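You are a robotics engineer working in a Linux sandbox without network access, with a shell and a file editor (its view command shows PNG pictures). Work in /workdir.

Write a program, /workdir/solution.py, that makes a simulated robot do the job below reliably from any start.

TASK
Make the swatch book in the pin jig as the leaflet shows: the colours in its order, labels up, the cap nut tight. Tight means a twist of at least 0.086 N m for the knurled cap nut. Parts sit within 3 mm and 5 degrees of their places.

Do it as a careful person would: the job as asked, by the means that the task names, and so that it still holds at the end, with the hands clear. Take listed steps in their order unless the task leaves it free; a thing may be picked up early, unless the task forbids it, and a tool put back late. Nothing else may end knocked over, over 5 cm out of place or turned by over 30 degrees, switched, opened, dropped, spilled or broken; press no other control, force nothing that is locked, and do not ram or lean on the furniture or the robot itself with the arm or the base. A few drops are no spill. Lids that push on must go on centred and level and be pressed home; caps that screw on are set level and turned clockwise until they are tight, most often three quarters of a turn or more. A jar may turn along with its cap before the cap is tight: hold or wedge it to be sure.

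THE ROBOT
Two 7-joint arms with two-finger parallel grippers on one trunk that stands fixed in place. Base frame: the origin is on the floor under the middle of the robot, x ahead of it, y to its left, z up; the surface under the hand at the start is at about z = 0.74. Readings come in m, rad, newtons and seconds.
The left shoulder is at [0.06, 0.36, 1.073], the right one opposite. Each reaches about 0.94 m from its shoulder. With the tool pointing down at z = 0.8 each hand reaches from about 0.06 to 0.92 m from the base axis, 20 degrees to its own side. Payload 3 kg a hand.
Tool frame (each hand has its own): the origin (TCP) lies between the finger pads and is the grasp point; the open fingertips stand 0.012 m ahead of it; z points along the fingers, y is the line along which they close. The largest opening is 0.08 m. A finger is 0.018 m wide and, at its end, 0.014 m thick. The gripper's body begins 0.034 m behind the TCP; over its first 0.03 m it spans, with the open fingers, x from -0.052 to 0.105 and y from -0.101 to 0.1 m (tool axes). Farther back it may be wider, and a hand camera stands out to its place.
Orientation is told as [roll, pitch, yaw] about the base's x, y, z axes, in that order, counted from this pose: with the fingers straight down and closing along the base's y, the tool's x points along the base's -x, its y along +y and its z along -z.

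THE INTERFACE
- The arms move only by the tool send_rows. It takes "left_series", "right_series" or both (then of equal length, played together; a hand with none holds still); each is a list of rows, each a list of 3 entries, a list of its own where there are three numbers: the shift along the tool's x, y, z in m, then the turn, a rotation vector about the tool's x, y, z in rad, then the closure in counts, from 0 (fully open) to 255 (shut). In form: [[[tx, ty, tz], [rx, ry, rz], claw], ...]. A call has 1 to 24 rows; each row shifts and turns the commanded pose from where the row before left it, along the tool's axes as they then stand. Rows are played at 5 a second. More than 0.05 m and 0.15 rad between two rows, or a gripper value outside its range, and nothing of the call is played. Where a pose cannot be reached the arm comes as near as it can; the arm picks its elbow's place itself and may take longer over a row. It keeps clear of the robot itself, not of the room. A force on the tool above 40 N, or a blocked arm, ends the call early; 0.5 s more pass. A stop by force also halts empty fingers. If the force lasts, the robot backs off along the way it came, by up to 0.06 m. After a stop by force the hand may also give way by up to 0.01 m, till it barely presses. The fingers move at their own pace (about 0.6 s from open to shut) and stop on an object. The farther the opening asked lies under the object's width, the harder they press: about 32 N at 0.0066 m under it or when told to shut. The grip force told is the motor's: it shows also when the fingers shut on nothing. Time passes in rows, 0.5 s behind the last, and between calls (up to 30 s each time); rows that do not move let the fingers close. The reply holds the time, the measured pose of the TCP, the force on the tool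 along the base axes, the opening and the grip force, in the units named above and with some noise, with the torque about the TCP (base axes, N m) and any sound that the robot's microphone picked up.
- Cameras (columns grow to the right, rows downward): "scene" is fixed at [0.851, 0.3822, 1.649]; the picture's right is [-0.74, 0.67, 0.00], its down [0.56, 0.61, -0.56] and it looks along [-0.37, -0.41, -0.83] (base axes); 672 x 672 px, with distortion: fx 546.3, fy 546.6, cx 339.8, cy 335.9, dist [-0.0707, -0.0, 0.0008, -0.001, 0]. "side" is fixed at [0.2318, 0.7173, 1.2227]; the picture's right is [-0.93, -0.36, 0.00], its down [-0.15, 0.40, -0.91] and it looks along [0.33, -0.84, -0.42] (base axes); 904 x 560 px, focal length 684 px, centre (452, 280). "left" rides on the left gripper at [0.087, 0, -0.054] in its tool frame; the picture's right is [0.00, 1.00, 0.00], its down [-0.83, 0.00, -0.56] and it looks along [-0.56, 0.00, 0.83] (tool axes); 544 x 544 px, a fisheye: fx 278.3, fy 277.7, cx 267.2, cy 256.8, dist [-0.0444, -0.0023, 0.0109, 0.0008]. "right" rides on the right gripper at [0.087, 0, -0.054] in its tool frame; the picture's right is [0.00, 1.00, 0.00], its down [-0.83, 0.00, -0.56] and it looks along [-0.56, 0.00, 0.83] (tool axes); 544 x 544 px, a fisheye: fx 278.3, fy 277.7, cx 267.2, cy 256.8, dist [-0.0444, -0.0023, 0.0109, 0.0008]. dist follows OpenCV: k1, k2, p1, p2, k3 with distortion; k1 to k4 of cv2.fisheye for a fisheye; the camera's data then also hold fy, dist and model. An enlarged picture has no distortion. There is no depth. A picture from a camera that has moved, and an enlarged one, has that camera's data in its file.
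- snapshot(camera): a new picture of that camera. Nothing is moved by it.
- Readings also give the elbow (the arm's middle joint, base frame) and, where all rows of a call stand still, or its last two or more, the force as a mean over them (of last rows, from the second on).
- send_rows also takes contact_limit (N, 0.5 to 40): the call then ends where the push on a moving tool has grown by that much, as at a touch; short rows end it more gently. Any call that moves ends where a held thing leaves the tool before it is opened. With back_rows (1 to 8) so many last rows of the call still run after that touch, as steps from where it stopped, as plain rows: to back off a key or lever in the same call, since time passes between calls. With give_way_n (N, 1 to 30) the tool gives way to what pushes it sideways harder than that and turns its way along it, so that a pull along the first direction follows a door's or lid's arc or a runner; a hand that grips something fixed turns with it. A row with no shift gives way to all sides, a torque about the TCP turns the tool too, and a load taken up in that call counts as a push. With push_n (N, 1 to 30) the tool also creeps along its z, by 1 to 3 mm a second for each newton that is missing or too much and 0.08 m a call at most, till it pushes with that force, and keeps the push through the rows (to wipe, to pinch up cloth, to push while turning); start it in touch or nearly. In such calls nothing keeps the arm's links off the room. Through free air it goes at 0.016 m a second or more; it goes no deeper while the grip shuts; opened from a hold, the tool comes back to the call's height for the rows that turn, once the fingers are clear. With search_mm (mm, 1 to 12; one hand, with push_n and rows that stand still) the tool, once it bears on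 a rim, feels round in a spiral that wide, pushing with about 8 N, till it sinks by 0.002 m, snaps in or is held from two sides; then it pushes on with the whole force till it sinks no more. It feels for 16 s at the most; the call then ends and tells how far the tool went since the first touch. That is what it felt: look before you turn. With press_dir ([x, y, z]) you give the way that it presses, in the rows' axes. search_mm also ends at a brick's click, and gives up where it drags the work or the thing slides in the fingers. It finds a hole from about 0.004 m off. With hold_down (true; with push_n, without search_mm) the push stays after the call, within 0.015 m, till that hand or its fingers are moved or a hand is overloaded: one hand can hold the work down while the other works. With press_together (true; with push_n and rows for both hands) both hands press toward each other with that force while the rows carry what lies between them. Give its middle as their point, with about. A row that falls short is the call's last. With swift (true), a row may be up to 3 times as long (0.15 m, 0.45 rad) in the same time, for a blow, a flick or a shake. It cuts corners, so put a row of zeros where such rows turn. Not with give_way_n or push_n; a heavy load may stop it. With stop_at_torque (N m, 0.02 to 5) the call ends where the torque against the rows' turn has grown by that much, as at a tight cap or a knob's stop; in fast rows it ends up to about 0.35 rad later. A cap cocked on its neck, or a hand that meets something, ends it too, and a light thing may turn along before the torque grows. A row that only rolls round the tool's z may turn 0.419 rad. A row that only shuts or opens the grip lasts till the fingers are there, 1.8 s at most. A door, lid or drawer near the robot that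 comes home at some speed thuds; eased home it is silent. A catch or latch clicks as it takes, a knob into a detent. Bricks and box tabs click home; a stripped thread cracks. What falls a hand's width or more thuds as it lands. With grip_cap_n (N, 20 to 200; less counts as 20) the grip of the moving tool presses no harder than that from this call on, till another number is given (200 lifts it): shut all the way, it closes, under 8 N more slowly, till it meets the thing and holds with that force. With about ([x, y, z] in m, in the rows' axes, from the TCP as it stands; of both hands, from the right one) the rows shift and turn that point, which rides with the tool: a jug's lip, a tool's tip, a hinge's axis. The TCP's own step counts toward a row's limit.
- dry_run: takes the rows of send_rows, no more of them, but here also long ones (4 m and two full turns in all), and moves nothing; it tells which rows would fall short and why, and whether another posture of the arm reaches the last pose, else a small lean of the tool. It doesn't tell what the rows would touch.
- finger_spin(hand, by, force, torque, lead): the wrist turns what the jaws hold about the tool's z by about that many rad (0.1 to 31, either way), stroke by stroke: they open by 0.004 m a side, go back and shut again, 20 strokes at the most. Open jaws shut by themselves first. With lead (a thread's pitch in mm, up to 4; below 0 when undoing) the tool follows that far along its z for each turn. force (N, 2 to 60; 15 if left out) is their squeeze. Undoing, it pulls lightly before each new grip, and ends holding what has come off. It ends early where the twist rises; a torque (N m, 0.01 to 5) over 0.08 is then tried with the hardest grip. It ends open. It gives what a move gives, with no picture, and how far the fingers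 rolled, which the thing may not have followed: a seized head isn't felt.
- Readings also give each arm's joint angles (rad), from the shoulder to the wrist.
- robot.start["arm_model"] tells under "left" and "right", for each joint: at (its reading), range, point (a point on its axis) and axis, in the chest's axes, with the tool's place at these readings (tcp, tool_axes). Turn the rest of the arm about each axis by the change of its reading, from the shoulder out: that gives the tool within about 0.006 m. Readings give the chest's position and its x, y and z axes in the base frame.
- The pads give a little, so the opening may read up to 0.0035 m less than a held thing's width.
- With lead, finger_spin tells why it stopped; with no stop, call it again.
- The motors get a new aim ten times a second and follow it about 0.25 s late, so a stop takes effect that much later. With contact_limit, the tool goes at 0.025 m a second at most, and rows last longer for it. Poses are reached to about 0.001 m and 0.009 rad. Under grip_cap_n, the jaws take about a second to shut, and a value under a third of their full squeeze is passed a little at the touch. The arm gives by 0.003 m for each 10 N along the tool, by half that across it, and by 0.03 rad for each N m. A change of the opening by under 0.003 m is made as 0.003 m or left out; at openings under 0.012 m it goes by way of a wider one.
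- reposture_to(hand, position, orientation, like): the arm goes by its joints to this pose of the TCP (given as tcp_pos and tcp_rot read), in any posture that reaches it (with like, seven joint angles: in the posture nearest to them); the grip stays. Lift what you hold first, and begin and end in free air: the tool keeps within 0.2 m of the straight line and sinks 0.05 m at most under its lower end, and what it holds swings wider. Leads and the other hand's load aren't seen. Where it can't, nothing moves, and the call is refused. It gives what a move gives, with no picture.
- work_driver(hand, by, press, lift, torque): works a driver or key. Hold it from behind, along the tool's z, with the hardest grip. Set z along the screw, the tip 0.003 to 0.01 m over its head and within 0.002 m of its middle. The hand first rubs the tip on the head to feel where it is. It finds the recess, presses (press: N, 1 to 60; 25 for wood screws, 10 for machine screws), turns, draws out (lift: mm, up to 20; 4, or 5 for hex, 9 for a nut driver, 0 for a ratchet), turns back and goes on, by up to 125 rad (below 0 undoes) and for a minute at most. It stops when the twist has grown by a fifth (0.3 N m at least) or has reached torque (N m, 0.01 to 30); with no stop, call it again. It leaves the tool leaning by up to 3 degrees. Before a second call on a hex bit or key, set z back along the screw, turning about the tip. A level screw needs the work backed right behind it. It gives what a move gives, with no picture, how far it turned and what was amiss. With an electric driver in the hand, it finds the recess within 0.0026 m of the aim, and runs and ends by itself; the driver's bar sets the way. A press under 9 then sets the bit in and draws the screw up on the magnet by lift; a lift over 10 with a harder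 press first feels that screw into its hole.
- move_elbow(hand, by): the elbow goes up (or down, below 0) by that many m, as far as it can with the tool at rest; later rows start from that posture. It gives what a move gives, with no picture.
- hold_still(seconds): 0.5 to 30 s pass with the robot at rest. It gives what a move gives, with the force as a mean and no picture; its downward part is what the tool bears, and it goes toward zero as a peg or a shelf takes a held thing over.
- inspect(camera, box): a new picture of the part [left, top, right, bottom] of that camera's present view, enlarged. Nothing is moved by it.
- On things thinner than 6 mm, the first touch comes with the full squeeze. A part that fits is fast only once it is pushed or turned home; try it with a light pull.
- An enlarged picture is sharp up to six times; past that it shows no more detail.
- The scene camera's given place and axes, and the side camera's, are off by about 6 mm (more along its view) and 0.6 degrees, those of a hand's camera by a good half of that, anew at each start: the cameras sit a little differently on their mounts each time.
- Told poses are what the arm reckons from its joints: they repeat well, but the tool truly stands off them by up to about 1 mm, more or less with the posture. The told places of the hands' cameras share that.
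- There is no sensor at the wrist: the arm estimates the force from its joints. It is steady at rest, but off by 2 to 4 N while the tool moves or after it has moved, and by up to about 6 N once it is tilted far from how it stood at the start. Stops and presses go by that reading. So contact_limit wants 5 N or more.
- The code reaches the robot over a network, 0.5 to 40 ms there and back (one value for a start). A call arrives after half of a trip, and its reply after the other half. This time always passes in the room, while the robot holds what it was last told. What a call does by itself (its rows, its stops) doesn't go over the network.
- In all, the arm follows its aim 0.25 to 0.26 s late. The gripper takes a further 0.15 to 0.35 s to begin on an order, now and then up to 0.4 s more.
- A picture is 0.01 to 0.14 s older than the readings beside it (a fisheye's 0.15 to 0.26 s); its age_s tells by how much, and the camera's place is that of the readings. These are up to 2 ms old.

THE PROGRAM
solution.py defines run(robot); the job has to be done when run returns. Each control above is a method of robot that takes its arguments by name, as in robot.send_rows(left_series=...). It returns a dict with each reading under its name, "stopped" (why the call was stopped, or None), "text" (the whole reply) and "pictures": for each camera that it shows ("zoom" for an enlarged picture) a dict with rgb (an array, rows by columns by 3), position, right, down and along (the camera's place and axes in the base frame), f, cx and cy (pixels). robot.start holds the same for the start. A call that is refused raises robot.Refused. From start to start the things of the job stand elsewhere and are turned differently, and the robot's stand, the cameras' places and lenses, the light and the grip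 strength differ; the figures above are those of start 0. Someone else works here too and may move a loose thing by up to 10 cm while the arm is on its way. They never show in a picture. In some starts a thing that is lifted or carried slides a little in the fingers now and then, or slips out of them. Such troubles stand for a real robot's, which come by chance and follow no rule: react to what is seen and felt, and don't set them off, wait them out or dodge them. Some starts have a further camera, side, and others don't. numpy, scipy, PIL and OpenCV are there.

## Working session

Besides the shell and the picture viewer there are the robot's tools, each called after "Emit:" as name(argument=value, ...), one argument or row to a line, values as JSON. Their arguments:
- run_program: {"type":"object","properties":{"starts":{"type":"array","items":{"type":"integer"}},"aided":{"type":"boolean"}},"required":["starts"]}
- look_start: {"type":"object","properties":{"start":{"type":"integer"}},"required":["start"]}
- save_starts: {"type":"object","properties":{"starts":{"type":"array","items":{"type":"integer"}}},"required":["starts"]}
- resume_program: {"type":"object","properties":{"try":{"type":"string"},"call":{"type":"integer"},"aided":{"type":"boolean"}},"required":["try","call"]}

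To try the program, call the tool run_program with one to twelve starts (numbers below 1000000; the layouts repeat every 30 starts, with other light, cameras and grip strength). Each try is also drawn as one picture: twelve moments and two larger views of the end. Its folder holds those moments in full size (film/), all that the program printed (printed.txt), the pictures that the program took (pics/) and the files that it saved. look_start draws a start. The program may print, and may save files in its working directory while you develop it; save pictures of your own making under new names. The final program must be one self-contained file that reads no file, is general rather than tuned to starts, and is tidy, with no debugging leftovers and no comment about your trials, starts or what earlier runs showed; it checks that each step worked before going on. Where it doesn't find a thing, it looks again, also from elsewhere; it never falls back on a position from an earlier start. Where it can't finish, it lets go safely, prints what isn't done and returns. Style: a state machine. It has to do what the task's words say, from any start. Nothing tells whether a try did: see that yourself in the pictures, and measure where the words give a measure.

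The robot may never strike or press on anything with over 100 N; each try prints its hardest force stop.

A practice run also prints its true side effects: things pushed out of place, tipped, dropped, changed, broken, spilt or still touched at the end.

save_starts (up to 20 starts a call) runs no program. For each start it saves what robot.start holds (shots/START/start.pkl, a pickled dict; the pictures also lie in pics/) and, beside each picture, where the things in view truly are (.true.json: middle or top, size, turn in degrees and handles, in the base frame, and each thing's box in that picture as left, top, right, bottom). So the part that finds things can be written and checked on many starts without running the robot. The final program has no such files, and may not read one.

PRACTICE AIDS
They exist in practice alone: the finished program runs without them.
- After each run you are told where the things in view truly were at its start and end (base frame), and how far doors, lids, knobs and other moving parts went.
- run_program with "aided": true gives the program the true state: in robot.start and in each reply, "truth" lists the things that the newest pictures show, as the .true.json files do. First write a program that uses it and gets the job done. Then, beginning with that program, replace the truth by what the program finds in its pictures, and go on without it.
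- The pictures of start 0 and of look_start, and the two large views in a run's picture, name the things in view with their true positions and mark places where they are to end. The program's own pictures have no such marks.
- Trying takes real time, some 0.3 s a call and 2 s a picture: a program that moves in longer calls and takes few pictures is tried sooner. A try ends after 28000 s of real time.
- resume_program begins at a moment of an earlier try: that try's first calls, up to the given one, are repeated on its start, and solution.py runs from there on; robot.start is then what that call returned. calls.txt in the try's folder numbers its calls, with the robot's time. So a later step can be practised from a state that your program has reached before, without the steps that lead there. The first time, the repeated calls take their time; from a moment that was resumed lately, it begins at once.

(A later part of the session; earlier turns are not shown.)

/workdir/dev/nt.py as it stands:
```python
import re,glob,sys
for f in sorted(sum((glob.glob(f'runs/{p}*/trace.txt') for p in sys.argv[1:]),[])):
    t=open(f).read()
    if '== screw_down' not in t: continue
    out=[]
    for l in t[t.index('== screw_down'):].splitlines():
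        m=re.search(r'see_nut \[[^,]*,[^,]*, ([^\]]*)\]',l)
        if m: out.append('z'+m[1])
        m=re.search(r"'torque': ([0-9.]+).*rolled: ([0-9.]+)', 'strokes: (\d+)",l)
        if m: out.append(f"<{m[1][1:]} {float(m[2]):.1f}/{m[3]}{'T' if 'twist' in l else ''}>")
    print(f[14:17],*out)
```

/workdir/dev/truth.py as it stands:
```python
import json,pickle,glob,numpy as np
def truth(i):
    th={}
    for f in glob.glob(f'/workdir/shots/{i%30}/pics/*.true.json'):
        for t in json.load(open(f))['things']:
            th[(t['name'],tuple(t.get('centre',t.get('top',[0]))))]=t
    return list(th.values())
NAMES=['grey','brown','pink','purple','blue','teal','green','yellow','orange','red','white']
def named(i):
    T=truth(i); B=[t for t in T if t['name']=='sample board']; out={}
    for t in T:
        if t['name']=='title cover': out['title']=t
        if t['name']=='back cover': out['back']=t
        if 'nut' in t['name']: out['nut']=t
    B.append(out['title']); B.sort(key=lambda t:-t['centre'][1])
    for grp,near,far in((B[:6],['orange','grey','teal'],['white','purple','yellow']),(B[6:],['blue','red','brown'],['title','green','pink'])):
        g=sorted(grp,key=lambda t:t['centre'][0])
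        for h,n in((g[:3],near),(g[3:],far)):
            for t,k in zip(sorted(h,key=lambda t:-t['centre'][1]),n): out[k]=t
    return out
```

Emit:
run_program(
  starts=[209,183,188,187,1002,1006,1010,1004,1017,1018,1019,1000],
)

```text
start 209: the program ran to its end; ended at 714 s after 375 calls; force stops 0; side effects: none; picture: runs/051_start209/film.png
truly, at the start (base frame, m): back cover middle [0.596, -0.319, 0.776], turned -33.0 degrees; sample board middle [0.577, 0.066, 0.755], turned -89.0 degrees; sample board middle [0.577, -0.399, 0.755], turned -92.0 degrees; sample board middle [0.732, -0.407, 0.755], turned -94.0 degrees; sample board middle [0.733, 0.07, 0.755], turned -88.0 degrees; sample board middle [0.586, -0.234, 0.755], turned -91.0 degrees; sample board middle [0.579, -0.016, 0.755], turned -89.0 degrees; sample board middle [0.737, -0.325, 0.755], turned -92.0 degrees; sample board middle [0.735, -0.012, 0.755], turned -90.0 degrees; sample board middle [0.575, 0.148, 0.755], turned -88.0 degrees; sample board middle [0.581, -0.317, 0.755], turned -92.0 degrees; sample board middle [0.731, 0.152, 0.755], turned -90.0 degrees; title cover middle [0.741, -0.243, 0.755], turned -93.0 degrees; knurled cap nut middle [0.602, -0.5, 0.746], turned -119.0 degrees; back board middle [0.607, 0.33, 0.829], turned -90.0 degrees; drying rack middle [0.655, 0.068, 0.747], turned -89.0 degrees
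truly, at the end (base frame, m): back cover middle [0.678, -0.12, 0.777], turned -90.0 degrees; sample board middle [0.678, -0.12, 0.762], turned -90.0 degrees; sample board middle [0.679, -0.12, 0.764], turned -90.0 degrees; sample board middle [0.679, -0.12, 0.767], turned -90.0 degrees; sample board middle [0.678, -0.12, 0.769], turned -90.0 degrees; sample board middle [0.679, -0.12, 0.772], turned -90.0 degrees; sample board middle [0.678, -0.12, 0.774], turned -90.0 degrees; sample board middle [0.678, -0.121, 0.776], turned -90.0 degrees; sample board middle [0.678, -0.121, 0.779], turned -90.0 degrees; sample board middle [0.678, -0.121, 0.781], turned -90.0 degrees; sample board middle [0.678, -0.12, 0.784], turned -90.0 degrees; sample board middle [0.678, -0.12, 0.786], turned -90.0 degrees; title cover middle [0.678, -0.12, 0.789], turned -90.0 degrees; knurled cap nut middle [0.727, -0.12, 0.796], turned 54.0 degrees; punched section middle [0.545, 0.33, 0.829], turned -90.0 degrees; back board middle [0.607, 0.33, 0.829], turned -90.0 degrees
The swatch book is done.

start 183: the program ran to its end; ended at 731 s after 381 calls; force stops 0; side effects: none; picture: runs/051_start183/film.png
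truly, at the start (base frame, m): back cover middle [0.356, -0.296, 0.776], turned 41.0 degrees; sample board middle [0.387, 0.102, 0.755], turned -89.0 degrees; sample board middle [0.375, -0.448, 0.755], turned -88.0 degrees; sample board middle [0.531, -0.446, 0.755], turned -90.0 degrees; sample board middle [0.543, 0.105, 0.755], turned -88.0 degrees; sample board middle [0.373, -0.284, 0.755], turned -89.0 degrees; sample board middle [0.388, 0.02, 0.755], turned -90.0 degrees; sample board middle [0.53, -0.364, 0.755], turned -88.0 degrees; sample board middle [0.544, 0.023, 0.755], turned -90.0 degrees; sample board middle [0.385, 0.184, 0.755], turned -88.0 degrees; sample board middle [0.374, -0.366, 0.755], turned -89.0 degrees; sample board middle [0.541, 0.187, 0.755], turned -90.0 degrees; title cover middle [0.529, -0.282, 0.755], turned -89.0 degrees; knurled cap nut middle [0.274, -0.137, 0.746], turned 59.0 degrees; stitcher flywheel middle [0.44, -0.638, 1.195], turned to -0.0 degrees (shut 0.0, open 360.0); drying rack middle [0.452, -0.365, 0.747], turned -89.0 degrees
truly, at the end (base frame, m): back cover middle [0.478, -0.12, 0.777], turned -90.0 degrees; sample board middle [0.478, -0.12, 0.762], turned -90.0 degrees; sample board middle [0.478, -0.121, 0.764], turned -90.0 degrees; sample board middle [0.478, -0.121, 0.767], turned -90.0 degrees; sample board middle [0.478, -0.121, 0.769], turned -90.0 degrees; sample board middle [0.478, -0.121, 0.772], turned -90.0 degrees; sample board middle [0.478, -0.121, 0.774], turned -90.0 degrees; sample board middle [0.478, -0.121, 0.776], turned -90.0 degrees; sample board middle [0.478, -0.121, 0.779], turned -90.0 degrees; sample board middle [0.478, -0.121, 0.781], turned -90.0 degrees;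 sample board middle [0.478, -0.121, 0.784], turned -90.0 degrees; sample board middle [0.478, -0.121, 0.786], turned -90.0 degrees; title cover middle [0.478, -0.12, 0.789], turned -90.0 degrees; knurled cap nut middle [0.527, -0.121, 0.796], turned 135.0 degrees; back board middle [0.407, 0.33, 0.829], turned -90.0 degrees; punched section middle [0.345, 0.33, 0.829], turned -90.0 degrees
truly, parts that move: stitcher flywheel turns from 0 (shut) to 360 (open) degrees: -0 at the start, -0 to -0 on the way, -0 at the end
The swatch book is done.

start 188: the program ran to its end; ended at 691 s after 371 calls; force stops 0; side effects: none; picture: runs/051_start188/film.png
truly, at the start (base frame, m): back cover middle [0.514, 0.214, 0.776], turned -94.0 degrees; sample board middle [0.449, 0.169, 0.755], turned -87.0 degrees; sample board middle [0.451, -0.356, 0.755], turned -93.0 degrees; sample board middle [0.607, -0.367, 0.755], turned -95.0 degrees; sample board middle [0.605, 0.177, 0.755], turned -86.0 degrees; sample board middle [0.463, -0.192, 0.755], turned -94.0 degrees; sample board middle [0.453, 0.087, 0.755], turned -88.0 degrees; sample board middle [0.613, -0.286, 0.755], turned -93.0 degrees; sample board middle [0.609, 0.095, 0.755], turned -88.0 degrees; sample board middle [0.445, 0.251, 0.755], turned -87.0 degrees; sample board middle [0.457, -0.274, 0.755], turned -94.0 degrees; sample board middle [0.6, 0.259, 0.755], turned -88.0 degrees; title cover middle [0.619, -0.204, 0.755], turned -94.0 degrees; knurled cap nut middle [0.458, -0.449, 0.746], turned 109.0 degrees; punched section middle [0.569, 0.38, 0.829], turned -90.0 degrees; back board middle [0.507, 0.38, 0.829], turned -90.0 degrees
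truly, at the end (base frame, m): back cover middle [0.578, -0.07, 0.777], turned -91.0 degrees; sample board middle [0.578, -0.07, 0.762], turned -90.0 degrees; sample board middle [0.578, -0.071, 0.764], turned -90.0 degrees; sample board middle [0.579, -0.07, 0.767], turned -90.0 degrees; sample board middle [0.579, -0.07, 0.769], turned -90.0 degrees; sample board middle [0.579, -0.07, 0.772], turned -91.0 degrees; sample board middle [0.579, -0.071, 0.774], turned -91.0 degrees; sample board middle [0.579, -0.071, 0.776], turned -91.0 degrees; sample board middle [0.579, -0.071, 0.779], turned -90.0 degrees; sample board middle [0.579, -0.071, 0.781], turned -91.0 degrees; sample board middle [0.579, -0.07, 0.784], turned -91.0 degrees; sample board middle [0.579, -0.071, 0.786], turned -91.0 degrees; title cover middle [0.579, -0.07, 0.789], turned -91.0 degrees; knurled cap nut middle [0.627, -0.071, 0.796], turned -82.0 degrees; punched section middle [0.445, 0.38, 0.829], turned -90.0 degrees; back board middle [0.507, 0.38, 0.829], turned -90.0 degrees
truly, parts that move: stitcher flywheel turns from 0 (shut) to 360 (open) degrees: -0 at the start, -0 to -0 on the way, -0 at the end
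The swatch book is done.

start 187: the program ran to its end; ended at 751 s after 394 calls; force stops 0; side effects: none; picture: runs/051_start187/film.png
truly, at the start (base frame, m): back cover middle [0.337, -0.34, 0.776], turned 170.0 degrees; sample board middle [0.368, 0.176, 0.755], turned -88.0 degrees; sample board middle [0.378, -0.361, 0.755], turned -96.0 degrees; sample board middle [0.533, -0.38, 0.755], turned -98.0 degrees; sample board middle [0.524, 0.18, 0.755], turned -87.0 degrees; sample board middle [0.398, -0.198, 0.755], turned -97.0 degrees; sample board middle [0.37, 0.094, 0.755], turned -89.0 degrees; sample board middle [0.543, -0.298, 0.755], turned -96.0 degrees; sample board middle [0.526, 0.098, 0.755], turned -89.0 degrees; sample board middle [0.366, 0.257, 0.755], turned -88.0 degrees; sample board middle [0.388, -0.28, 0.755], turned -96.0 degrees; sample board middle [0.522, 0.262, 0.755], turned -89.0 degrees; title cover middle [0.553, -0.217, 0.755], turned -97.0 degrees; knurled cap nut middle [0.649, -0.434, 0.746], turned 12.0 degrees; stitcher flywheel middle [0.44, -0.588, 1.195], turned to -0.0 degrees (shut 0.0, open 360.0); drying rack middle [0.466, -0.289, 0.747], turned -97.0 degrees
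truly, at the end (base frame, m): back cover middle [0.478, -0.07, 0.777], turned -90.0 degrees; sample board middle [0.478, -0.07, 0.762], turned -90.0 degrees; sample board middle [0.478, -0.07, 0.764], turned -90.0 degrees; sample board middle [0.479, -0.071, 0.767], turned -90.0 degrees; sample board middle [0.478, -0.071, 0.769], turned -90.0 degrees; sample board middle [0.479, -0.07, 0.772], turned -90.0 degrees; sample board middle [0.479, -0.07, 0.774], turned -90.0 degrees; sample board middle [0.478, -0.07, 0.776], turned -90.0 degrees; sample board middle [0.478, -0.07, 0.779], turned -90.0 degrees; sample board middle [0.478, -0.07, 0.781], turned -90.0 degrees; sample board middle [0.478, -0.07, 0.784], turned -90.0 degrees; sample board middle [0.478, -0.07, 0.786], turned -90.0 degrees; title cover middle [0.479, -0.07, 0.789], turned -90.0 degrees; knurled cap nut middle [0.527, -0.071, 0.796], turned -175.0 degrees; back board middle [0.407, 0.38, 0.829], turned -90.0 degrees; punched section middle [0.345, 0.38, 0.829], turned -90.0 degrees
truly, parts that move: stitcher flywheel turns from 0 (shut) to 360 (open) degrees: -0 at the start, -0 to -0 on the way, -0 at the end
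The swatch book is done.

start 1002: the program ran to its end; ended at 757 s after 410 calls; force stops 0; side effects: none; picture: runs/051_start1002/film.png
truly, at the start (base frame, m): back cover middle [0.418, 0.112, 0.776], turned -1.0 degrees; sample board middle [0.402, 0.111, 0.755], turned -89.0 degrees; sample board middle [0.404, -0.419, 0.755], turned -89.0 degrees; sample board middle [0.56, -0.418, 0.755], turned -91.0 degrees; sample board middle [0.558, 0.115, 0.755], turned -88.0 degrees; sample board middle [0.403, -0.255, 0.755], turned -90.0 degrees; sample board middle [0.404, 0.029, 0.755], turned -89.0 degrees; sample board middle [0.559, -0.336, 0.755], turned -88.0 degrees; sample board middle [0.56, 0.033, 0.755], turned -90.0 degrees; sample board middle [0.4, 0.193, 0.755], turned -88.0 degrees; sample board middle [0.403, -0.337, 0.755], turned -89.0 degrees; sample board middle [0.556, 0.197, 0.755], turned -90.0 degrees; title cover middle [0.559, -0.254, 0.755], turned -90.0 degrees; knurled cap nut middle [0.639, -0.476, 0.746], turned 46.0 degrees; drying rack middle [0.481, -0.337, 0.747], turned -90.0 degrees; stitcher flywheel middle [0.49, -0.638, 1.195], turned to -0.0 degrees (shut 0.0, open 360.0)
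truly, at the end (base frame, m): back cover middle [0.528, -0.12, 0.777], turned -90.0 degrees; sample board middle [0.528, -0.12, 0.762], turned -90.0 degrees; sample board middle [0.528, -0.12, 0.764], turned -90.0 degrees; sample board middle [0.528, -0.12, 0.767], turned -90.0 degrees; sample board middle [0.528, -0.12, 0.769], turned -90.0 degrees; sample board middle [0.528, -0.12, 0.772], turned -90.0 degrees; sample board middle [0.528, -0.121, 0.774], turned -90.0 degrees; sample board middle [0.528, -0.12, 0.776], turned -90.0 degrees; sample board middle [0.528, -0.121, 0.779], turned -90.0 degrees; sample board middle [0.528, -0.12, 0.781], turned -90.0 degrees; sample board middle [0.528, -0.12, 0.784], turned -90.0 degrees; sample board middle [0.528, -0.12, 0.786], turned -90.0 degrees; title cover middle [0.528, -0.12, 0.789], turned -90.0 degrees; knurled cap nut middle [0.577, -0.12, 0.796], turned -158.0 degrees; back board middle [0.457, 0.33, 0.829], turned -90.0 degrees; punched section middle [0.395, 0.33, 0.829], turned -90.0 degrees
truly, parts that move: stitcher flywheel turns from 0 (shut) to 360 (open) degrees: -0 at the start, -0 to -0 on the way, -0 at the end
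The swatch book is done.

start 1006: the program ran to its end; ended at 657 s after 353 calls; force stops 0; side effects: none; picture: runs/051_start1006/film.png
truly, at the start (base frame, m): back cover middle [0.449, -0.362, 0.776], turned 119.0 degrees; sample board middle [0.47, 0.118, 0.755], turned -90.0 degrees; sample board middle [0.452, -0.383, 0.755], turned -92.0 degrees; sample board middle [0.608, -0.39, 0.755], turned -94.0 degrees; sample board middle [0.626, 0.118, 0.755], turned -89.0 degrees; sample board middle [0.459, -0.219, 0.755], turned -93.0 degrees; sample board middle [0.47, 0.036, 0.755], turned -90.0 degrees; sample board middle [0.611, -0.308, 0.755], turned -91.0 degrees; sample board middle [0.626, 0.036, 0.755], turned -91.0 degrees; sample board middle [0.469, 0.2, 0.755], turned -89.0 degrees; sample board middle [0.455, -0.301, 0.755], turned -92.0 degrees; sample board middle [0.625, 0.2, 0.755], turned -91.0 degrees; title cover middle [0.615, -0.226, 0.755], turned -92.0 degrees; knurled cap nut middle [0.595, -0.475, 0.746], turned 26.0 degrees; stitcher flywheel middle [0.54, -0.588, 1.195], turned to -0.0 degrees (shut 0.0, open 360.0); drying rack middle [0.533, -0.304, 0.747], turned -92.0 degrees
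truly, at the end (base frame, m): back cover middle [0.579, -0.071, 0.777], turned -90.0 degrees; sample board middle [0.578, -0.07, 0.762], turned -90.0 degrees; sample board middle [0.578, -0.071, 0.764], turned -90.0 degrees; sample board middle [0.578, -0.071, 0.767], turned -90.0 degrees; sample board middle [0.579, -0.071, 0.769], turned -90.0 degrees; sample board middle [0.578, -0.071, 0.772], turned -90.0 degrees; sample board middle [0.578, -0.071, 0.774], turned -90.0 degrees; sample board middle [0.578, -0.071, 0.776], turned -90.0 degrees; sample board middle [0.578, -0.071, 0.779], turned -90.0 degrees; sample board middle [0.578, -0.071, 0.781], turned -90.0 degrees; sample board middle [0.578, -0.071, 0.784], turned -90.0 degrees; sample board middle [0.578, -0.071, 0.786], turned -90.0 degrees; title cover middle [0.578, -0.071, 0.789], turned -90.0 degrees; knurled cap nut middle [0.627, -0.071, 0.796], turned -165.0 degrees; punched section middle [0.445, 0.38, 0.829], turned -90.0 degrees; back board middle [0.507, 0.38, 0.829], turned -90.0 degrees
truly, parts that move: stitcher flywheel turns from 0 (shut) to 360 (open) degrees: -0 at the start, -0 to -0 on the way, -0 at the end
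The swatch book is done.

start 1010: the program ran to its end; ended at 734 s after 400 calls; force stops 0; side effects: none; picture: runs/051_start1010/film.png
truly, at the start (base frame, m): back cover middle [0.732, -0.225, 0.776], turned 27.0 degrees; sample board middle [0.548, 0.151, 0.755], turned -85.0 degrees; sample board middle [0.547, -0.347, 0.755], turned -91.0 degrees; sample board middle [0.702, -0.353, 0.755], turned -93.0 degrees; sample board middle [0.704, 0.163, 0.755], turned -84.0 degrees; sample board middle [0.553, -0.183, 0.755], turned -92.0 degrees; sample board middle [0.555, 0.069, 0.755], turned -86.0 degrees; sample board middle [0.706, -0.271, 0.755], turned -91.0 degrees; sample board middle [0.711, 0.082, 0.755], turned -86.0 degrees; sample board middle [0.542, 0.232, 0.755], turned -85.0 degrees; sample board middle [0.55, -0.265, 0.755], turned -92.0 degrees; sample board middle [0.697, 0.245, 0.755], turned -86.0 degrees; title cover middle [0.709, -0.189, 0.755], turned -92.0 degrees; knurled cap nut middle [0.801, -0.447, 0.746], turned 65.0 degrees; drying rack middle [0.626, 0.157, 0.747], turned -85.0 degrees; punched section middle [0.545, 0.38, 0.829], turned -90.0 degrees
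truly, at the end (base frame, m): back cover middle [0.678, -0.071, 0.777], turned -90.0 degrees; sample board middle [0.678, -0.071, 0.762], turned -90.0 degrees; sample board middle [0.678, -0.071, 0.764], turned -90.0 degrees; sample board middle [0.678, -0.071, 0.767], turned -90.0 degrees; sample board middle [0.678, -0.071, 0.769], turned -90.0 degrees; sample board middle [0.678, -0.071, 0.772], turned -90.0 degrees; sample board middle [0.678, -0.071, 0.774], turned -90.0 degrees; sample board middle [0.678, -0.071, 0.776], turned -90.0 degrees; sample board middle [0.678, -0.071, 0.779], turned -90.0 degrees; sample board middle [0.678, -0.07, 0.781], turned -90.0 degrees; sample board middle [0.678, -0.071, 0.784], turned -90.0 degrees; sample board middle [0.678, -0.071, 0.786], turned -90.0 degrees; title cover middle [0.678, -0.071, 0.789], turned -90.0 degrees; knurled cap nut middle [0.727, -0.071, 0.796], turned -117.0 degrees; punched section middle [0.545, 0.38, 0.829], turned -90.0 degrees; back board middle [0.607, 0.38, 0.829], turned -90.0 degrees
truly, parts that move: stitcher driver slides from 0 (shut) to 28 (open) mm: -0 at the start, -0 to -0 on the way, -0 at the end
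grey: it slipped out of the fingers
grey: it slipped out of the fingers
The swatch book is done.

start 1004: the program ran to its end; ended at 669 s after 380 calls; force stops 0; side effects: none; picture: runs/051_start1004/film.png
truly, at the start (base frame, m): back cover middle [0.539, -0.461, 0.776], turned -34.0 degrees; sample board middle [0.486, 0.129, 0.755], turned -94.0 degrees; sample board middle [0.455, -0.418, 0.755], turned -99.0 degrees; sample board middle [0.609, -0.444, 0.755], turned -101.0 degrees; sample board middle [0.642, 0.118, 0.755], turned -93.0 degrees; sample board middle [0.482, -0.256, 0.755], turned -100.0 degrees; sample board middle [0.48, 0.048, 0.755], turned -95.0 degrees; sample board middle [0.623, -0.363, 0.755], turned -98.0 degrees; sample board middle [0.636, 0.037, 0.755], turned -95.0 degrees; sample board middle [0.492, 0.211, 0.755], turned -94.0 degrees; sample board middle [0.469, -0.337, 0.755], turned -99.0 degrees; sample board middle [0.647, 0.2, 0.755], turned -95.0 degrees; title cover middle [0.636, -0.282, 0.755], turned -100.0 degrees; knurled cap nut middle [0.572, -0.182, 0.746], turned 140.0 degrees; stitcher flywheel middle [0.54, -0.638, 1.195], turned to -0.0 degrees (shut 0.0, open 360.0); punched section middle [0.631, 0.33, 0.829], turned -90.0 degrees
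truly, at the end (base frame, m): back cover middle [0.579, -0.12, 0.777], turned -90.0 degrees; sample board middle [0.579, -0.12, 0.762], turned -90.0 degrees; sample board middle [0.579, -0.12, 0.764], turned -90.0 degrees; sample board middle [0.579, -0.12, 0.767], turned -90.0 degrees; sample board middle [0.578, -0.12, 0.769], turned -90.0 degrees; sample board middle [0.578, -0.12, 0.772], turned -90.0 degrees; sample board middle [0.579, -0.12, 0.774], turned -90.0 degrees; sample board middle [0.579, -0.12, 0.776], turned -90.0 degrees; sample board middle [0.578, -0.121, 0.779], turned -90.0 degrees; sample board middle [0.578, -0.12, 0.781], turned -90.0 degrees; sample board middle [0.579, -0.12, 0.784], turned -90.0 degrees; sample board middle [0.579, -0.12, 0.786], turned -90.0 degrees; title cover middle [0.579, -0.12, 0.789], turned -90.0 degrees; knurled cap nut middle [0.627, -0.12, 0.796], turned 127.0 degrees; punched section middle [0.445, 0.33, 0.829], turned -90.0 degrees; back board middle [0.507, 0.33, 0.829], turned -90.0 degrees
truly, parts that move: stitcher flywheel turns from 0 (shut) to 360 (open) degrees: -0 at the start, -0 to -0 on the way, -0 at the end
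The swatch book is done.

start 1017: the program ran to its end; ended at 682 s after 350 calls; force stops 0; side effects: none; picture: runs/051_start1017/film.png
truly, at the start (base frame, m): back cover middle [0.581, -0.276, 0.776], turned -153.0 degrees; sample board middle [0.584, 0.136, 0.755], turned -90.0 degrees; sample board middle [0.587, -0.379, 0.755], turned -85.0 degrees; sample board middle [0.743, -0.366, 0.755], turned -87.0 degrees; sample board middle [0.74, 0.136, 0.755], turned -89.0 degrees; sample board middle [0.574, -0.215, 0.755], turned -86.0 degrees; sample board middle [0.584, 0.054, 0.755], turned -91.0 degrees; sample board middle [0.736, -0.285, 0.755], turned -84.0 degrees; sample board middle [0.74, 0.054, 0.755], turned -91.0 degrees; sample board middle [0.584, 0.218, 0.755], turned -90.0 degrees; sample board middle [0.581, -0.297, 0.755], turned -85.0 degrees; sample board middle [0.74, 0.218, 0.755], turned -91.0 degrees; title cover middle [0.729, -0.203, 0.755], turned -85.0 degrees; knurled cap nut middle [0.523, -0.461, 0.746], turned 85.0 degrees; stitcher driver middle [0.534, -0.686, 1.034], slid to -0.0 (shut 0.0, open 0.028); stitcher switch middle [0.573, -0.641, 1.267], turned to -13.0 degrees (shut -13.0, open 13.0)
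truly, at the end (base frame, m): back cover middle [0.679, -0.07, 0.777], turned -90.0 degrees; sample board middle [0.679, -0.07, 0.762], turned -90.0 degrees; sample board middle [0.678, -0.071, 0.764], turned -90.0 degrees; sample board middle [0.678, -0.071, 0.767], turned -90.0 degrees; sample board middle [0.678, -0.071, 0.769], turned -90.0 degrees; sample board middle [0.679, -0.07, 0.772], turned -90.0 degrees; sample board middle [0.679, -0.07, 0.774], turned -90.0 degrees; sample board middle [0.678, -0.07, 0.776], turned -90.0 degrees; sample board middle [0.678, -0.07, 0.779], turned -90.0 degrees; sample board middle [0.679, -0.07, 0.781], turned -90.0 degrees; sample board middle [0.678, -0.071, 0.784], turned -90.0 degrees; sample board middle [0.679, -0.07, 0.786], turned -90.0 degrees; title cover middle [0.678, -0.07, 0.789], turned -90.0 degrees; knurled cap nut middle [0.727, -0.07, 0.796], turned -106.0 degrees; punched section middle [0.545, 0.38, 0.829], turned -90.0 degrees; back board middle [0.607, 0.38, 0.829], turned -90.0 degrees
truly, parts that move: stitcher driver slides from 0 (shut) to 28 (open) mm: -0 at the start, -0 to -0 on the way, -0 at the end; stitcher switch turns from -13 (shut) to 13 (open) degrees: -13 at the start, -13 to -13 on the way, -13 at the end
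The swatch book is done.

start 1018: the program ran to its end; ended at 783 s after 421 calls; force stops 0; side effects: none; picture: runs/051_start1018/film.png
truly, at the start (base frame, m): back cover middle [0.445, 0.007, 0.776], turned 157.0 degrees; sample board middle [0.463, 0.069, 0.755], turned -89.0 degrees; sample board middle [0.448, -0.504, 0.755], turned -88.0 degrees; sample board middle [0.604, -0.501, 0.755], turned -90.0 degrees; sample board middle [0.619, 0.072, 0.755], turned -88.0 degrees; sample board middle [0.445, -0.34, 0.755], turned -89.0 degrees; sample board middle [0.465, -0.013, 0.755], turned -89.0 degrees; sample board middle [0.602, -0.419, 0.755], turned -88.0 degrees; sample board middle [0.621, -0.01, 0.755], turned -90.0 degrees; sample board middle [0.461, 0.151, 0.755], turned -88.0 degrees; sample board middle [0.446, -0.422, 0.755], turned -89.0 degrees; sample board middle [0.617, 0.154, 0.755], turned -90.0 degrees; title cover middle [0.601, -0.337, 0.755], turned -89.0 degrees; knurled cap nut middle [0.515, -0.57, 0.746], turned -84.0 degrees; drying rack middle [0.524, -0.42, 0.747], turned -89.0 degrees; punched section middle [0.569, 0.28, 0.829], turned -90.0 degrees
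truly, at the end (base frame, m): back cover middle [0.577, -0.17, 0.777], turned -91.0 degrees; sample board middle [0.578, -0.17, 0.762], turned -90.0 degrees; sample board middle [0.578, -0.17, 0.764], turned -90.0 degrees; sample board middle [0.577, -0.17, 0.767], turned -90.0 degrees; sample board middle [0.577, -0.17, 0.769], turned -90.0 degrees; sample board middle [0.578, -0.17, 0.772], turned -90.0 degrees; sample board middle [0.578, -0.17, 0.774], turned -90.0 degrees; sample board middle [0.577, -0.171, 0.776], turned -91.0 degrees; sample board middle [0.578, -0.17, 0.779], turned -91.0 degrees; sample board middle [0.577, -0.171, 0.781], turned -91.0 degrees; sample board middle [0.577, -0.171, 0.784], turned -91.0 degrees; sample board middle [0.577, -0.171, 0.786], turned -90.0 degrees; title cover middle [0.577, -0.17, 0.789], turned -91.0 degrees; knurled cap nut middle [0.626, -0.171, 0.796], turned -87.0 degrees; punched section middle [0.445, 0.28, 0.829], turned -90.0 degrees; back board middle [0.507, 0.28, 0.829], turned -90.0 degrees
truly, parts that move: stitcher flywheel turns from 0 (shut) to 360 (open) degrees: -0 at the start, -0 to -0 on the way, -0 at the end
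yellow: it slipped out of the fingers
The swatch book is done.

start 1019: the program ran to its end; ended at 651 s after 352 calls; force stops 0; side effects: none; picture: runs/051_start1019/film.png
truly, at the start (base frame, m): back cover middle [0.596, -0.319, 0.776], turned -33.0 degrees; sample board middle [0.577, 0.066, 0.755], turned -89.0 degrees; sample board middle [0.576, -0.399, 0.755], turned -92.0 degrees; sample board middle [0.732, -0.407, 0.755], turned -94.0 degrees; sample board middle [0.733, 0.07, 0.755], turned -88.0 degrees; sample board middle [0.585, -0.234, 0.755], turned -91.0 degrees; sample board middle [0.579, -0.016, 0.755], turned -89.0 degrees; sample board middle [0.736, -0.325, 0.755], turned -92.0 degrees; sample board middle [0.735, -0.012, 0.755], turned -90.0 degrees; sample board middle [0.575, 0.148, 0.755], turned -88.0 degrees; sample board middle [0.581, -0.317, 0.755], turned -92.0 degrees; sample board middle [0.731, 0.152, 0.755], turned -90.0 degrees; title cover middle [0.741, -0.243, 0.755], turned -93.0 degrees; knurled cap nut middle [0.602, -0.5, 0.746], turned -119.0 degrees; back board middle [0.607, 0.33, 0.829], turned -90.0 degrees; punched section middle [0.669, 0.33, 0.829], turned -90.0 degrees
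truly, at the end (base frame, m): back cover middle [0.678, -0.121, 0.777], turned -90.0 degrees; sample board middle [0.678, -0.121, 0.762], turned -90.0 degrees; sample board middle [0.678, -0.12, 0.764], turned -90.0 degrees; sample board middle [0.677, -0.12, 0.767], turned -90.0 degrees; sample board middle [0.678, -0.12, 0.769], turned -90.0 degrees; sample board middle [0.678, -0.12, 0.772], turned -90.0 degrees; sample board middle [0.678, -0.12, 0.774], turned -90.0 degrees; sample board middle [0.677, -0.12, 0.776], turned -90.0 degrees; sample board middle [0.678, -0.12, 0.779], turned -90.0 degrees; sample board middle [0.678, -0.121, 0.781], turned -90.0 degrees; sample board middle [0.678, -0.121, 0.784], turned -90.0 degrees; sample board middle [0.678, -0.12, 0.786], turned -90.0 degrees; title cover middle [0.678, -0.12, 0.789], turned -90.0 degrees; knurled cap nut middle [0.726, -0.121, 0.796], turned 54.0 degrees; punched section middle [0.545, 0.33, 0.829], turned -90.0 degrees; back board middle [0.607, 0.33, 0.829], turned -90.0 degrees
The swatch book is done.

start 1000: the program ran to its end; ended at 738 s after 380 calls; force stops 0; side effects: none; picture: runs/051_start1000/film.png
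truly, at the start (base frame, m): back cover middle [0.632, 0.017, 0.776], turned 27.0 degrees; sample board middle [0.476, 0.142, 0.755], turned -96.0 degrees; sample board middle [0.458, -0.337, 0.755], turned -95.0 degrees; sample board middle [0.614, -0.352, 0.755], turned -97.0 degrees; sample board middle [0.631, 0.127, 0.755], turned -95.0 degrees; sample board middle [0.475, -0.174, 0.755], turned -96.0 degrees; sample board middle [0.468, 0.061, 0.755], turned -96.0 degrees; sample board middle [0.622, -0.271, 0.755], turned -95.0 degrees; sample board middle [0.623, 0.046, 0.755], turned -97.0 degrees; sample board middle [0.483, 0.224, 0.755], turned -95.0 degrees; sample board middle [0.467, -0.255, 0.755], turned -95.0 degrees; sample board middle [0.639, 0.209, 0.755], turned -97.0 degrees; title cover middle [0.63, -0.189, 0.755], turned -96.0 degrees; knurled cap nut middle [0.519, -0.437, 0.746], turned 118.0 degrees; back board middle [0.507, 0.38, 0.829], turned -90.0 degrees; punched section middle [0.445, 0.38, 0.829], turned -90.0 degrees
truly, at the end (base frame, m): back cover middle [0.578, -0.07, 0.777], turned -90.0 degrees; sample board middle [0.579, -0.07, 0.762], turned -90.0 degrees; sample board middle [0.578, -0.07, 0.764], turned -90.0 degrees; sample board middle [0.578, -0.07, 0.767], turned -90.0 degrees; sample board middle [0.578, -0.071, 0.769], turned -90.0 degrees; sample board middle [0.578, -0.071, 0.772], turned -90.0 degrees; sample board middle [0.578, -0.07, 0.774], turned -90.0 degrees; sample board middle [0.578, -0.071, 0.776], turned -90.0 degrees; sample board middle [0.578, -0.071, 0.779], turned -90.0 degrees; sample board middle [0.578, -0.071, 0.781], turned -90.0 degrees; sample board middle [0.578, -0.07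, 0.784], turned -90.0 degrees; sample board middle [0.579, -0.07, 0.786], turned -91.0 degrees; title cover middle [0.578, -0.07, 0.789], turned -90.0 degrees; knurled cap nut middle [0.627, -0.07, 0.796], turned -74.0 degrees; punched section middle [0.445, 0.38, 0.829], turned -90.0 degrees; back board middle [0.507, 0.38, 0.829], turned -90.0 degrees
truly, parts that move: stitcher flywheel turns from 0 (shut) to 360 (open) degrees: -0 at the start, -0 to -0 on the way, -0 at the end
The swatch book is done.
```

```bash
cd /workdir && python dev/ev.py 051 | cut -c1-220 | head -60; python dev/nt.py 051 | cut -c1-220
```

```text
183 159:held teal [-9.1,0.1,-7.5] [-0.1,-3.6,-0.4] s0.99 | 200:held yellow [-10.0,-0.0,-4.2] [-0.1,0.4,0.1] s1.00
187 193:held green [-10.2,0.1,-5.2] [0.2,0.3,0.5] s1.00 | 259:held orange [-9.3,-0.1,-4.3] [0.2,-0.2,-0.1] s1.00 | 311:held white [-9.9,-0.1,-3.1] [0.2,0.1,-0.3] s0.97 | 334:held title [-9.7,0.2,-4.3] [-0.2,0.3,0.1] s1.0
188 109:held pink [-9.5,-0.1,-4.2] [0.4,0.0,-0.0] s0.99 | 192:held green [-9.6,-0.1,-4.3] [-0.1,0.2,-0.1] s1.00 | 239:held orange [-10.1,0.2,-4.3] [-0.2,0.1,0.2] s1.00 | 260:held red [-9.0,-0.2,-5.0] [-0.0,0.4,0.2] s1.00
209 146:held blue [-9.9,-0.0,-4.3] [-0.3,0.3,-0.3] s1.00
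1000 109:held pink [-9.3,-0.3,-4.7] [-0.0,0.1,-0.0] s0.99 | 134:held purple [-9.8,-0.3,-4.1] [0.2,0.6,0.0] s1.00 | 153:held blue [-9.2,-0.3,-5.3] [0.2,0.5,0.1] s0.99 | 191:held green [-9.2,-0.4,-4.7] [0.0,0.1,0.3] s0.99 
1002 188:held green [-9.3,0.1,-4.0] [-0.2,0.4,0.0] s1.00 | 267:held orange [9.4,0.2,-4.3] [0.2,0.4,-0.0] s0.97 | 321:held white [-9.1,0.2,-3.7] [-0.0,-0.1,-0.1] s0.89 | 341:held title [-9.3,0.1,-4.3] [-0.1,0.1,-0.2] s1.0
1004 240:held orange [-9.2,-0.7,-3.8] [0.3,0.1,-0.3] s0.99 | 295:held white [-9.8,-0.8,-3.8] [0.5,0.1,0.0] s0.84
1006 117:held purple [-9.8,0.1,-4.4] [0.0,0.4,0.3] s1.00 | 178:held green [-8.9,-0.4,-4.2] [0.0,0.0,-0.1] s1.00 | 239:held red [-9.9,-0.5,-3.8] [-0.3,0.3,-0.1] s1.00 | 282:held title [-9.1,-0.4,-4.3] [-0.0,0.4,0.1] s1.00
1010 30:odd back z759.7 [1.8,0.4,116.5] s0.68 | 54:SLIP [590.6,113.6,820.7] | 54:SB grey/align:it slipped out of the fingers | 66:SLIP [587.2,119.5,822.1] | 66:SB grey/align:it slipped out of the fingers | 79:held grey [
1017 98:held pink [-10.5,0.3,-3.6] [-0.2,0.2,-0.6] s0.98 | 117:held purple [-9.7,0.0,-4.4] [0.0,0.1,0.1] s1.00 | 161:held teal [-9.6,0.1,-3.9] [-0.1,0.3,0.0] s1.00 | 181:held green [-10.2,0.2,-3.8] [-0.4,0.2,-0.3] s0.99 
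1018 71:SLIP [597.1,-170.0,788.6] | 86:held brown [-8.9,0.3,-4.7] [0.7,-0.1,-0.0] s0.98 | 205:SLIP [596.9,-169.7,818.4] | 205:SB yellow/align:it slipped out of the fingers | 214:odd yellow z748.1 [-10.7,-0.7,-0.2] s1.00 
1019 139:held blue [-9.0,-0.0,-4.1] [0.0,0.2,-0.2] s1.00
100 z3.7 <.07 11.3/9> z2.3 <.07 15.0/6> z-0.3 <.07 9.5/6T> z-1.4 <.15 0.5/2T> z-1.5
100 z4.0 <.07 15.0/6> z0.9 <.07 15.0/6> z-1.2 <.07 5.5/7T> z-2.4 <.15 1.0/2T> z-2.0
100 z3.7 <.07 15.0/6> z1.3 <.07 15.0/6> z-0.7 <.07 5.4/4T> z-1.6 <.15 0.0/2T> z-1.4
100 z4.1 <.07 15.0/6> z1.5 <.07 15.0/6> z-1.0 <.07 5.3/6T> z-1.5 <.15 0.4/2T> z-1.6
101 z3.8 <.07 15.0/6> z1.1 <.07 15.0/6> z-0.6 <.07 5.1/4T> z-1.8 <.15 0.2/2T> z-1.8
101 z4.3 <.07 15.0/6> z1.8 <.07 15.0/8> z-0.7 <.07 6.0/5T> z-1.7 <.15 0.8/2T> z-1.1
101 z3.4 <.07 15.0/6> z0.7 <.07 15.0/6> z-1.7 <.07 5.5/4T> z-2.3 <.15 0.3/2T> z-2.4
101 z4.5 <.07 15.0/6> z1.3 <.07 15.0/6> z-1.2 <.07 5.3/6T> z-1.8 <.15 0.4/2T> z-1.8
183 z3.8 <.07 15.0/8> z1.2 <.07 11.4/11> z-0.3 <.07 8.6/5T> z-2.1 <.15 0.5/2T> z-2.0
187 z3.6 <.07 15.0/6> z1.1 <.07 14.9/9> z-0.6 <.07 5.3/4T> z-1.8 <.15 0.9/2T> z-1.7
188 z4.0 <.07 15.0/6> z1.0 <.07 15.0/6> z-0.8 <.07 6.2/5T> z-1.9 <.15 1.8/3T> z-2.1
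209 z3.8 <.07 15.0/8> z1.3 <.07 15.0/6> z-0.9 <.07 5.5/10T> z-1.9 <.15 0.2/2T> z-1.6
```

View /workdir/runs/051_start1010/film.png

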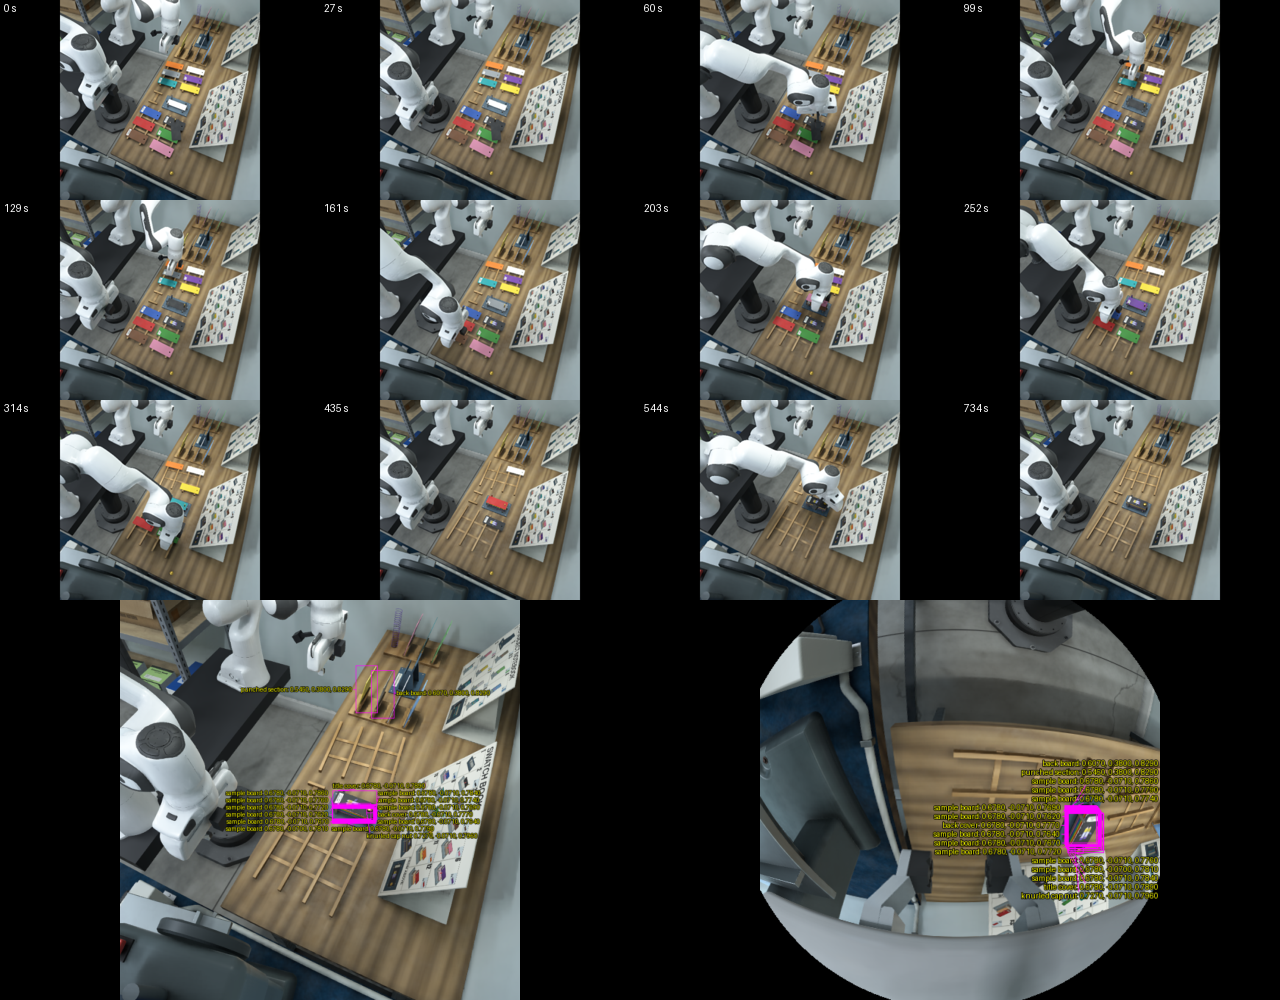

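```bash
cd /workdir && cat build.py && python build.py final && cp -r src /tmp/src_051 && cp solution.py /tmp/final_051.py && wc solution.py && grep -n "DEV\|_note\|open(\|pickle\|import " solution.py; grep -n "#" solution.py | grep -v "\-\-\-\-"; python -c "import ast;ast.parse(open('solution.py').read())"; python -m pyflakes solution.py 2>&1 | head; grep -n -B3 -A2 "^# ----" solution.py | head -80; sed -n 340,365p solution.py
```

```text
"""build.py [final] | [run_folder call [state]] [+patch.py]"""
import sys,glob,pickle,base64
a=[x for x in sys.argv[1:] if not x.startswith('+')]; patch=[x[1:] for x in sys.argv[1:] if x.startswith('+')]
s=''.join(open(f).read() for f in sorted(glob.glob('src/*.py')))
if a==['final']: s=''.join(l for l in s.splitlines(True) if '#DEV' not in l)
else:
    t=open('dev/tail.py').read()
    if a:
        f=open(glob.glob(f'runs/{a[0]}*')[0]+'/states.pkl','rb')
        while True:
            n,name,st=pickle.load(f)
            if n==int(a[1]): break
        t=t.replace('_RESUME=None','_RESUME='+repr(base64.b64encode(pickle.dumps((a[2] if len(a)>2 else name,st)))))
    s+=t+''.join(open(p).read() for p in patch)
open('solution.py','w').write(s); compile(s,'s','exec')
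 1580  9047 78622 solution.py
7:import itertools
8:from contextlib import suppress
9:from dataclasses import dataclass
10:from functools import lru_cache, partial
12:import cv2
13:import numpy as np
14:from scipy.optimize import linear_sum_assignment, linprog
15:from scipy.spatial.transform import Rotation
26:COVER_REST = (0.062, 0.092, -0.145, 0.0, 0.006)     # length, width, x, y and top in the jig's frame
29:NUT_PROFILE = ((0.00875, 0.0), (0.00875, 0.0093), (0.0075, 0.0099), (0.004, 0.0108))    # radii at heights
40:# Colours as (log brightness against the bench, log red/green, log green/blue).
331:    # Where a side face shows, it is uncertain which of its two edges was found.
613:        # Printed yellow is greener than brass.
632:    # A thing that stands up shows a little farther out than it is.
987:        # On the bench a board clings as much as to the fingertips, and follows them only in part.
1053:        self.jigs = {}          # the jig's pose as each hand reckons it
1054:        self.tall = {}          # boxes round the things that stand near the work
1055:        self.sighted = {}       # the latest fit of each loose part
1057:        self.felt = []          # boxes where the fingertips met something unseen
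1061:        self.held = None        # the part's pose in the hand
1062:        self.labelled = set()   # the boards that have shown a label
1064:        self.origin = None      # where the part may be put down for a new grip
1072:            except Exception as trouble:    # whatever went wrong, the hands must not be left as they are
1456:        # The joints' friction can pass for a touch, so one early stop does not count.
python3.13: No module named pyflakes
60-COLOURS = {**SWATCHES, BACK: BLACK, TITLE: BLACK}
61-
62-
63:# ---------------------------------------------------------------- geometry
64-
65-def pose_at(position=(0.0, 0.0, 0.0), yaw=0.0, pitch=0.0, roll=0.0):
--
140-    return x
141-
142-
143:# ---------------------------------------------------------------- pictures
144-
145-def log_colour(rgb):
--
383-    return poses
384-
385-
386:# ---------------------------------------------------------------- finding things
387-
388-def find_jig(view):
--
632-    # A thing that stands up shows a little farther out than it is.
633-    return standing - 0.02, end
634-
635:# ---------------------------------------------------------------- arms
636-
637-class Setback(Exception):
--
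796-        return "twist" in why
797-
798-
799:# ---------------------------------------------------------------- the room
800-
801-class Boxes:
--
888-        return step_up > 0.002 + 0.005 * tilt_of(pose) or self.tall.nearest(points) < 0.01
889-
890-
891:# ---------------------------------------------------------------- planning
892-
893-@dataclass
--
1040-            for roll in np.unique(np.minimum((0.0, 0.1, 0.2, 0.3), abs(side_slope)))]
1041-
1042-
1043:# ---------------------------------------------------------------- the job
1044-
1045-class Job:
    A thing that turns about a known pivot need not show its ends as well as its sides.
    """
    frame = guess if pivot is None else pivot
    step, pose, offset = np.zeros(6), guess, inverse(frame) @ guess
    for reach in reaches:
        colours, seen = view.sample(transform(pose, outline.within))
        alike = seen & (colour_gap(colours, colour) < 2.5)
        if alike.sum() >= 10:
            colour = np.median(colours[alike], axis=0)
        edges = trace_edges(view, outline, pose, colour, reach)
        if len(edges.points) < 12:
            return Fit(pose, 0.0, colour)
        step = minimise(lambda x: edges.misses(frame @ nudge(x) @ offset), step, spreads, reach / 5)
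        pose = frame @ nudge(step) @ offset
    close = np.abs(edges.misses(pose)) < 1.0
    pinned = pivot is not None or np.abs(edges.sides[close, :2]).sum(axis=0).min() >= 6
    support = close.sum() / max(edges.in_view, 0.6 * len(outline.points))
    return Fit(pose, float(support * pinned), colour)


def match_rectangles(view, outline, member, z, centre, extent, count, cell=0.002):
    """The level poses at which a rectangle best covers what `member` picks out of the colours."""
    size = 2 * round(extent / cell) + 1
    offsets = (np.arange(size) - size // 2) * cell
    places, yaws = grid(centre[0] + offsets, centre[1] + offsets, z), np.radians(np.arange(-90, 90, 4))
    colours, seen = view.sample(places)grep: warning: stray \ before -
grep: warning: stray \ before -
grep: warning: stray \ before -
```

```bash
cd /workdir && sed -i '1s/^/\n/' src/d_arms.py && python build.py final && sed -n 630,640p solution.py && cp solution.py /tmp/final_051.py && python dev/lint.py && cmp solution.py /tmp/final_051.py
```

```text
    foreign = cv2.morphologyEx(foreign, cv2.MORPH_OPEN, np.ones((4, 4))).any(axis=0)
    standing = min(outward[foreign & (outward > taken + 0.04) & (outward < end - 0.04)], default=np.inf)
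    # A thing that stands up shows a little farther out than it is.
    return standing - 0.02, end


# ---------------------------------------------------------------- arms

class Setback(Exception):
    """A step did not work out, but may be tried again."""

unused ['str', 'bool'] long []
```

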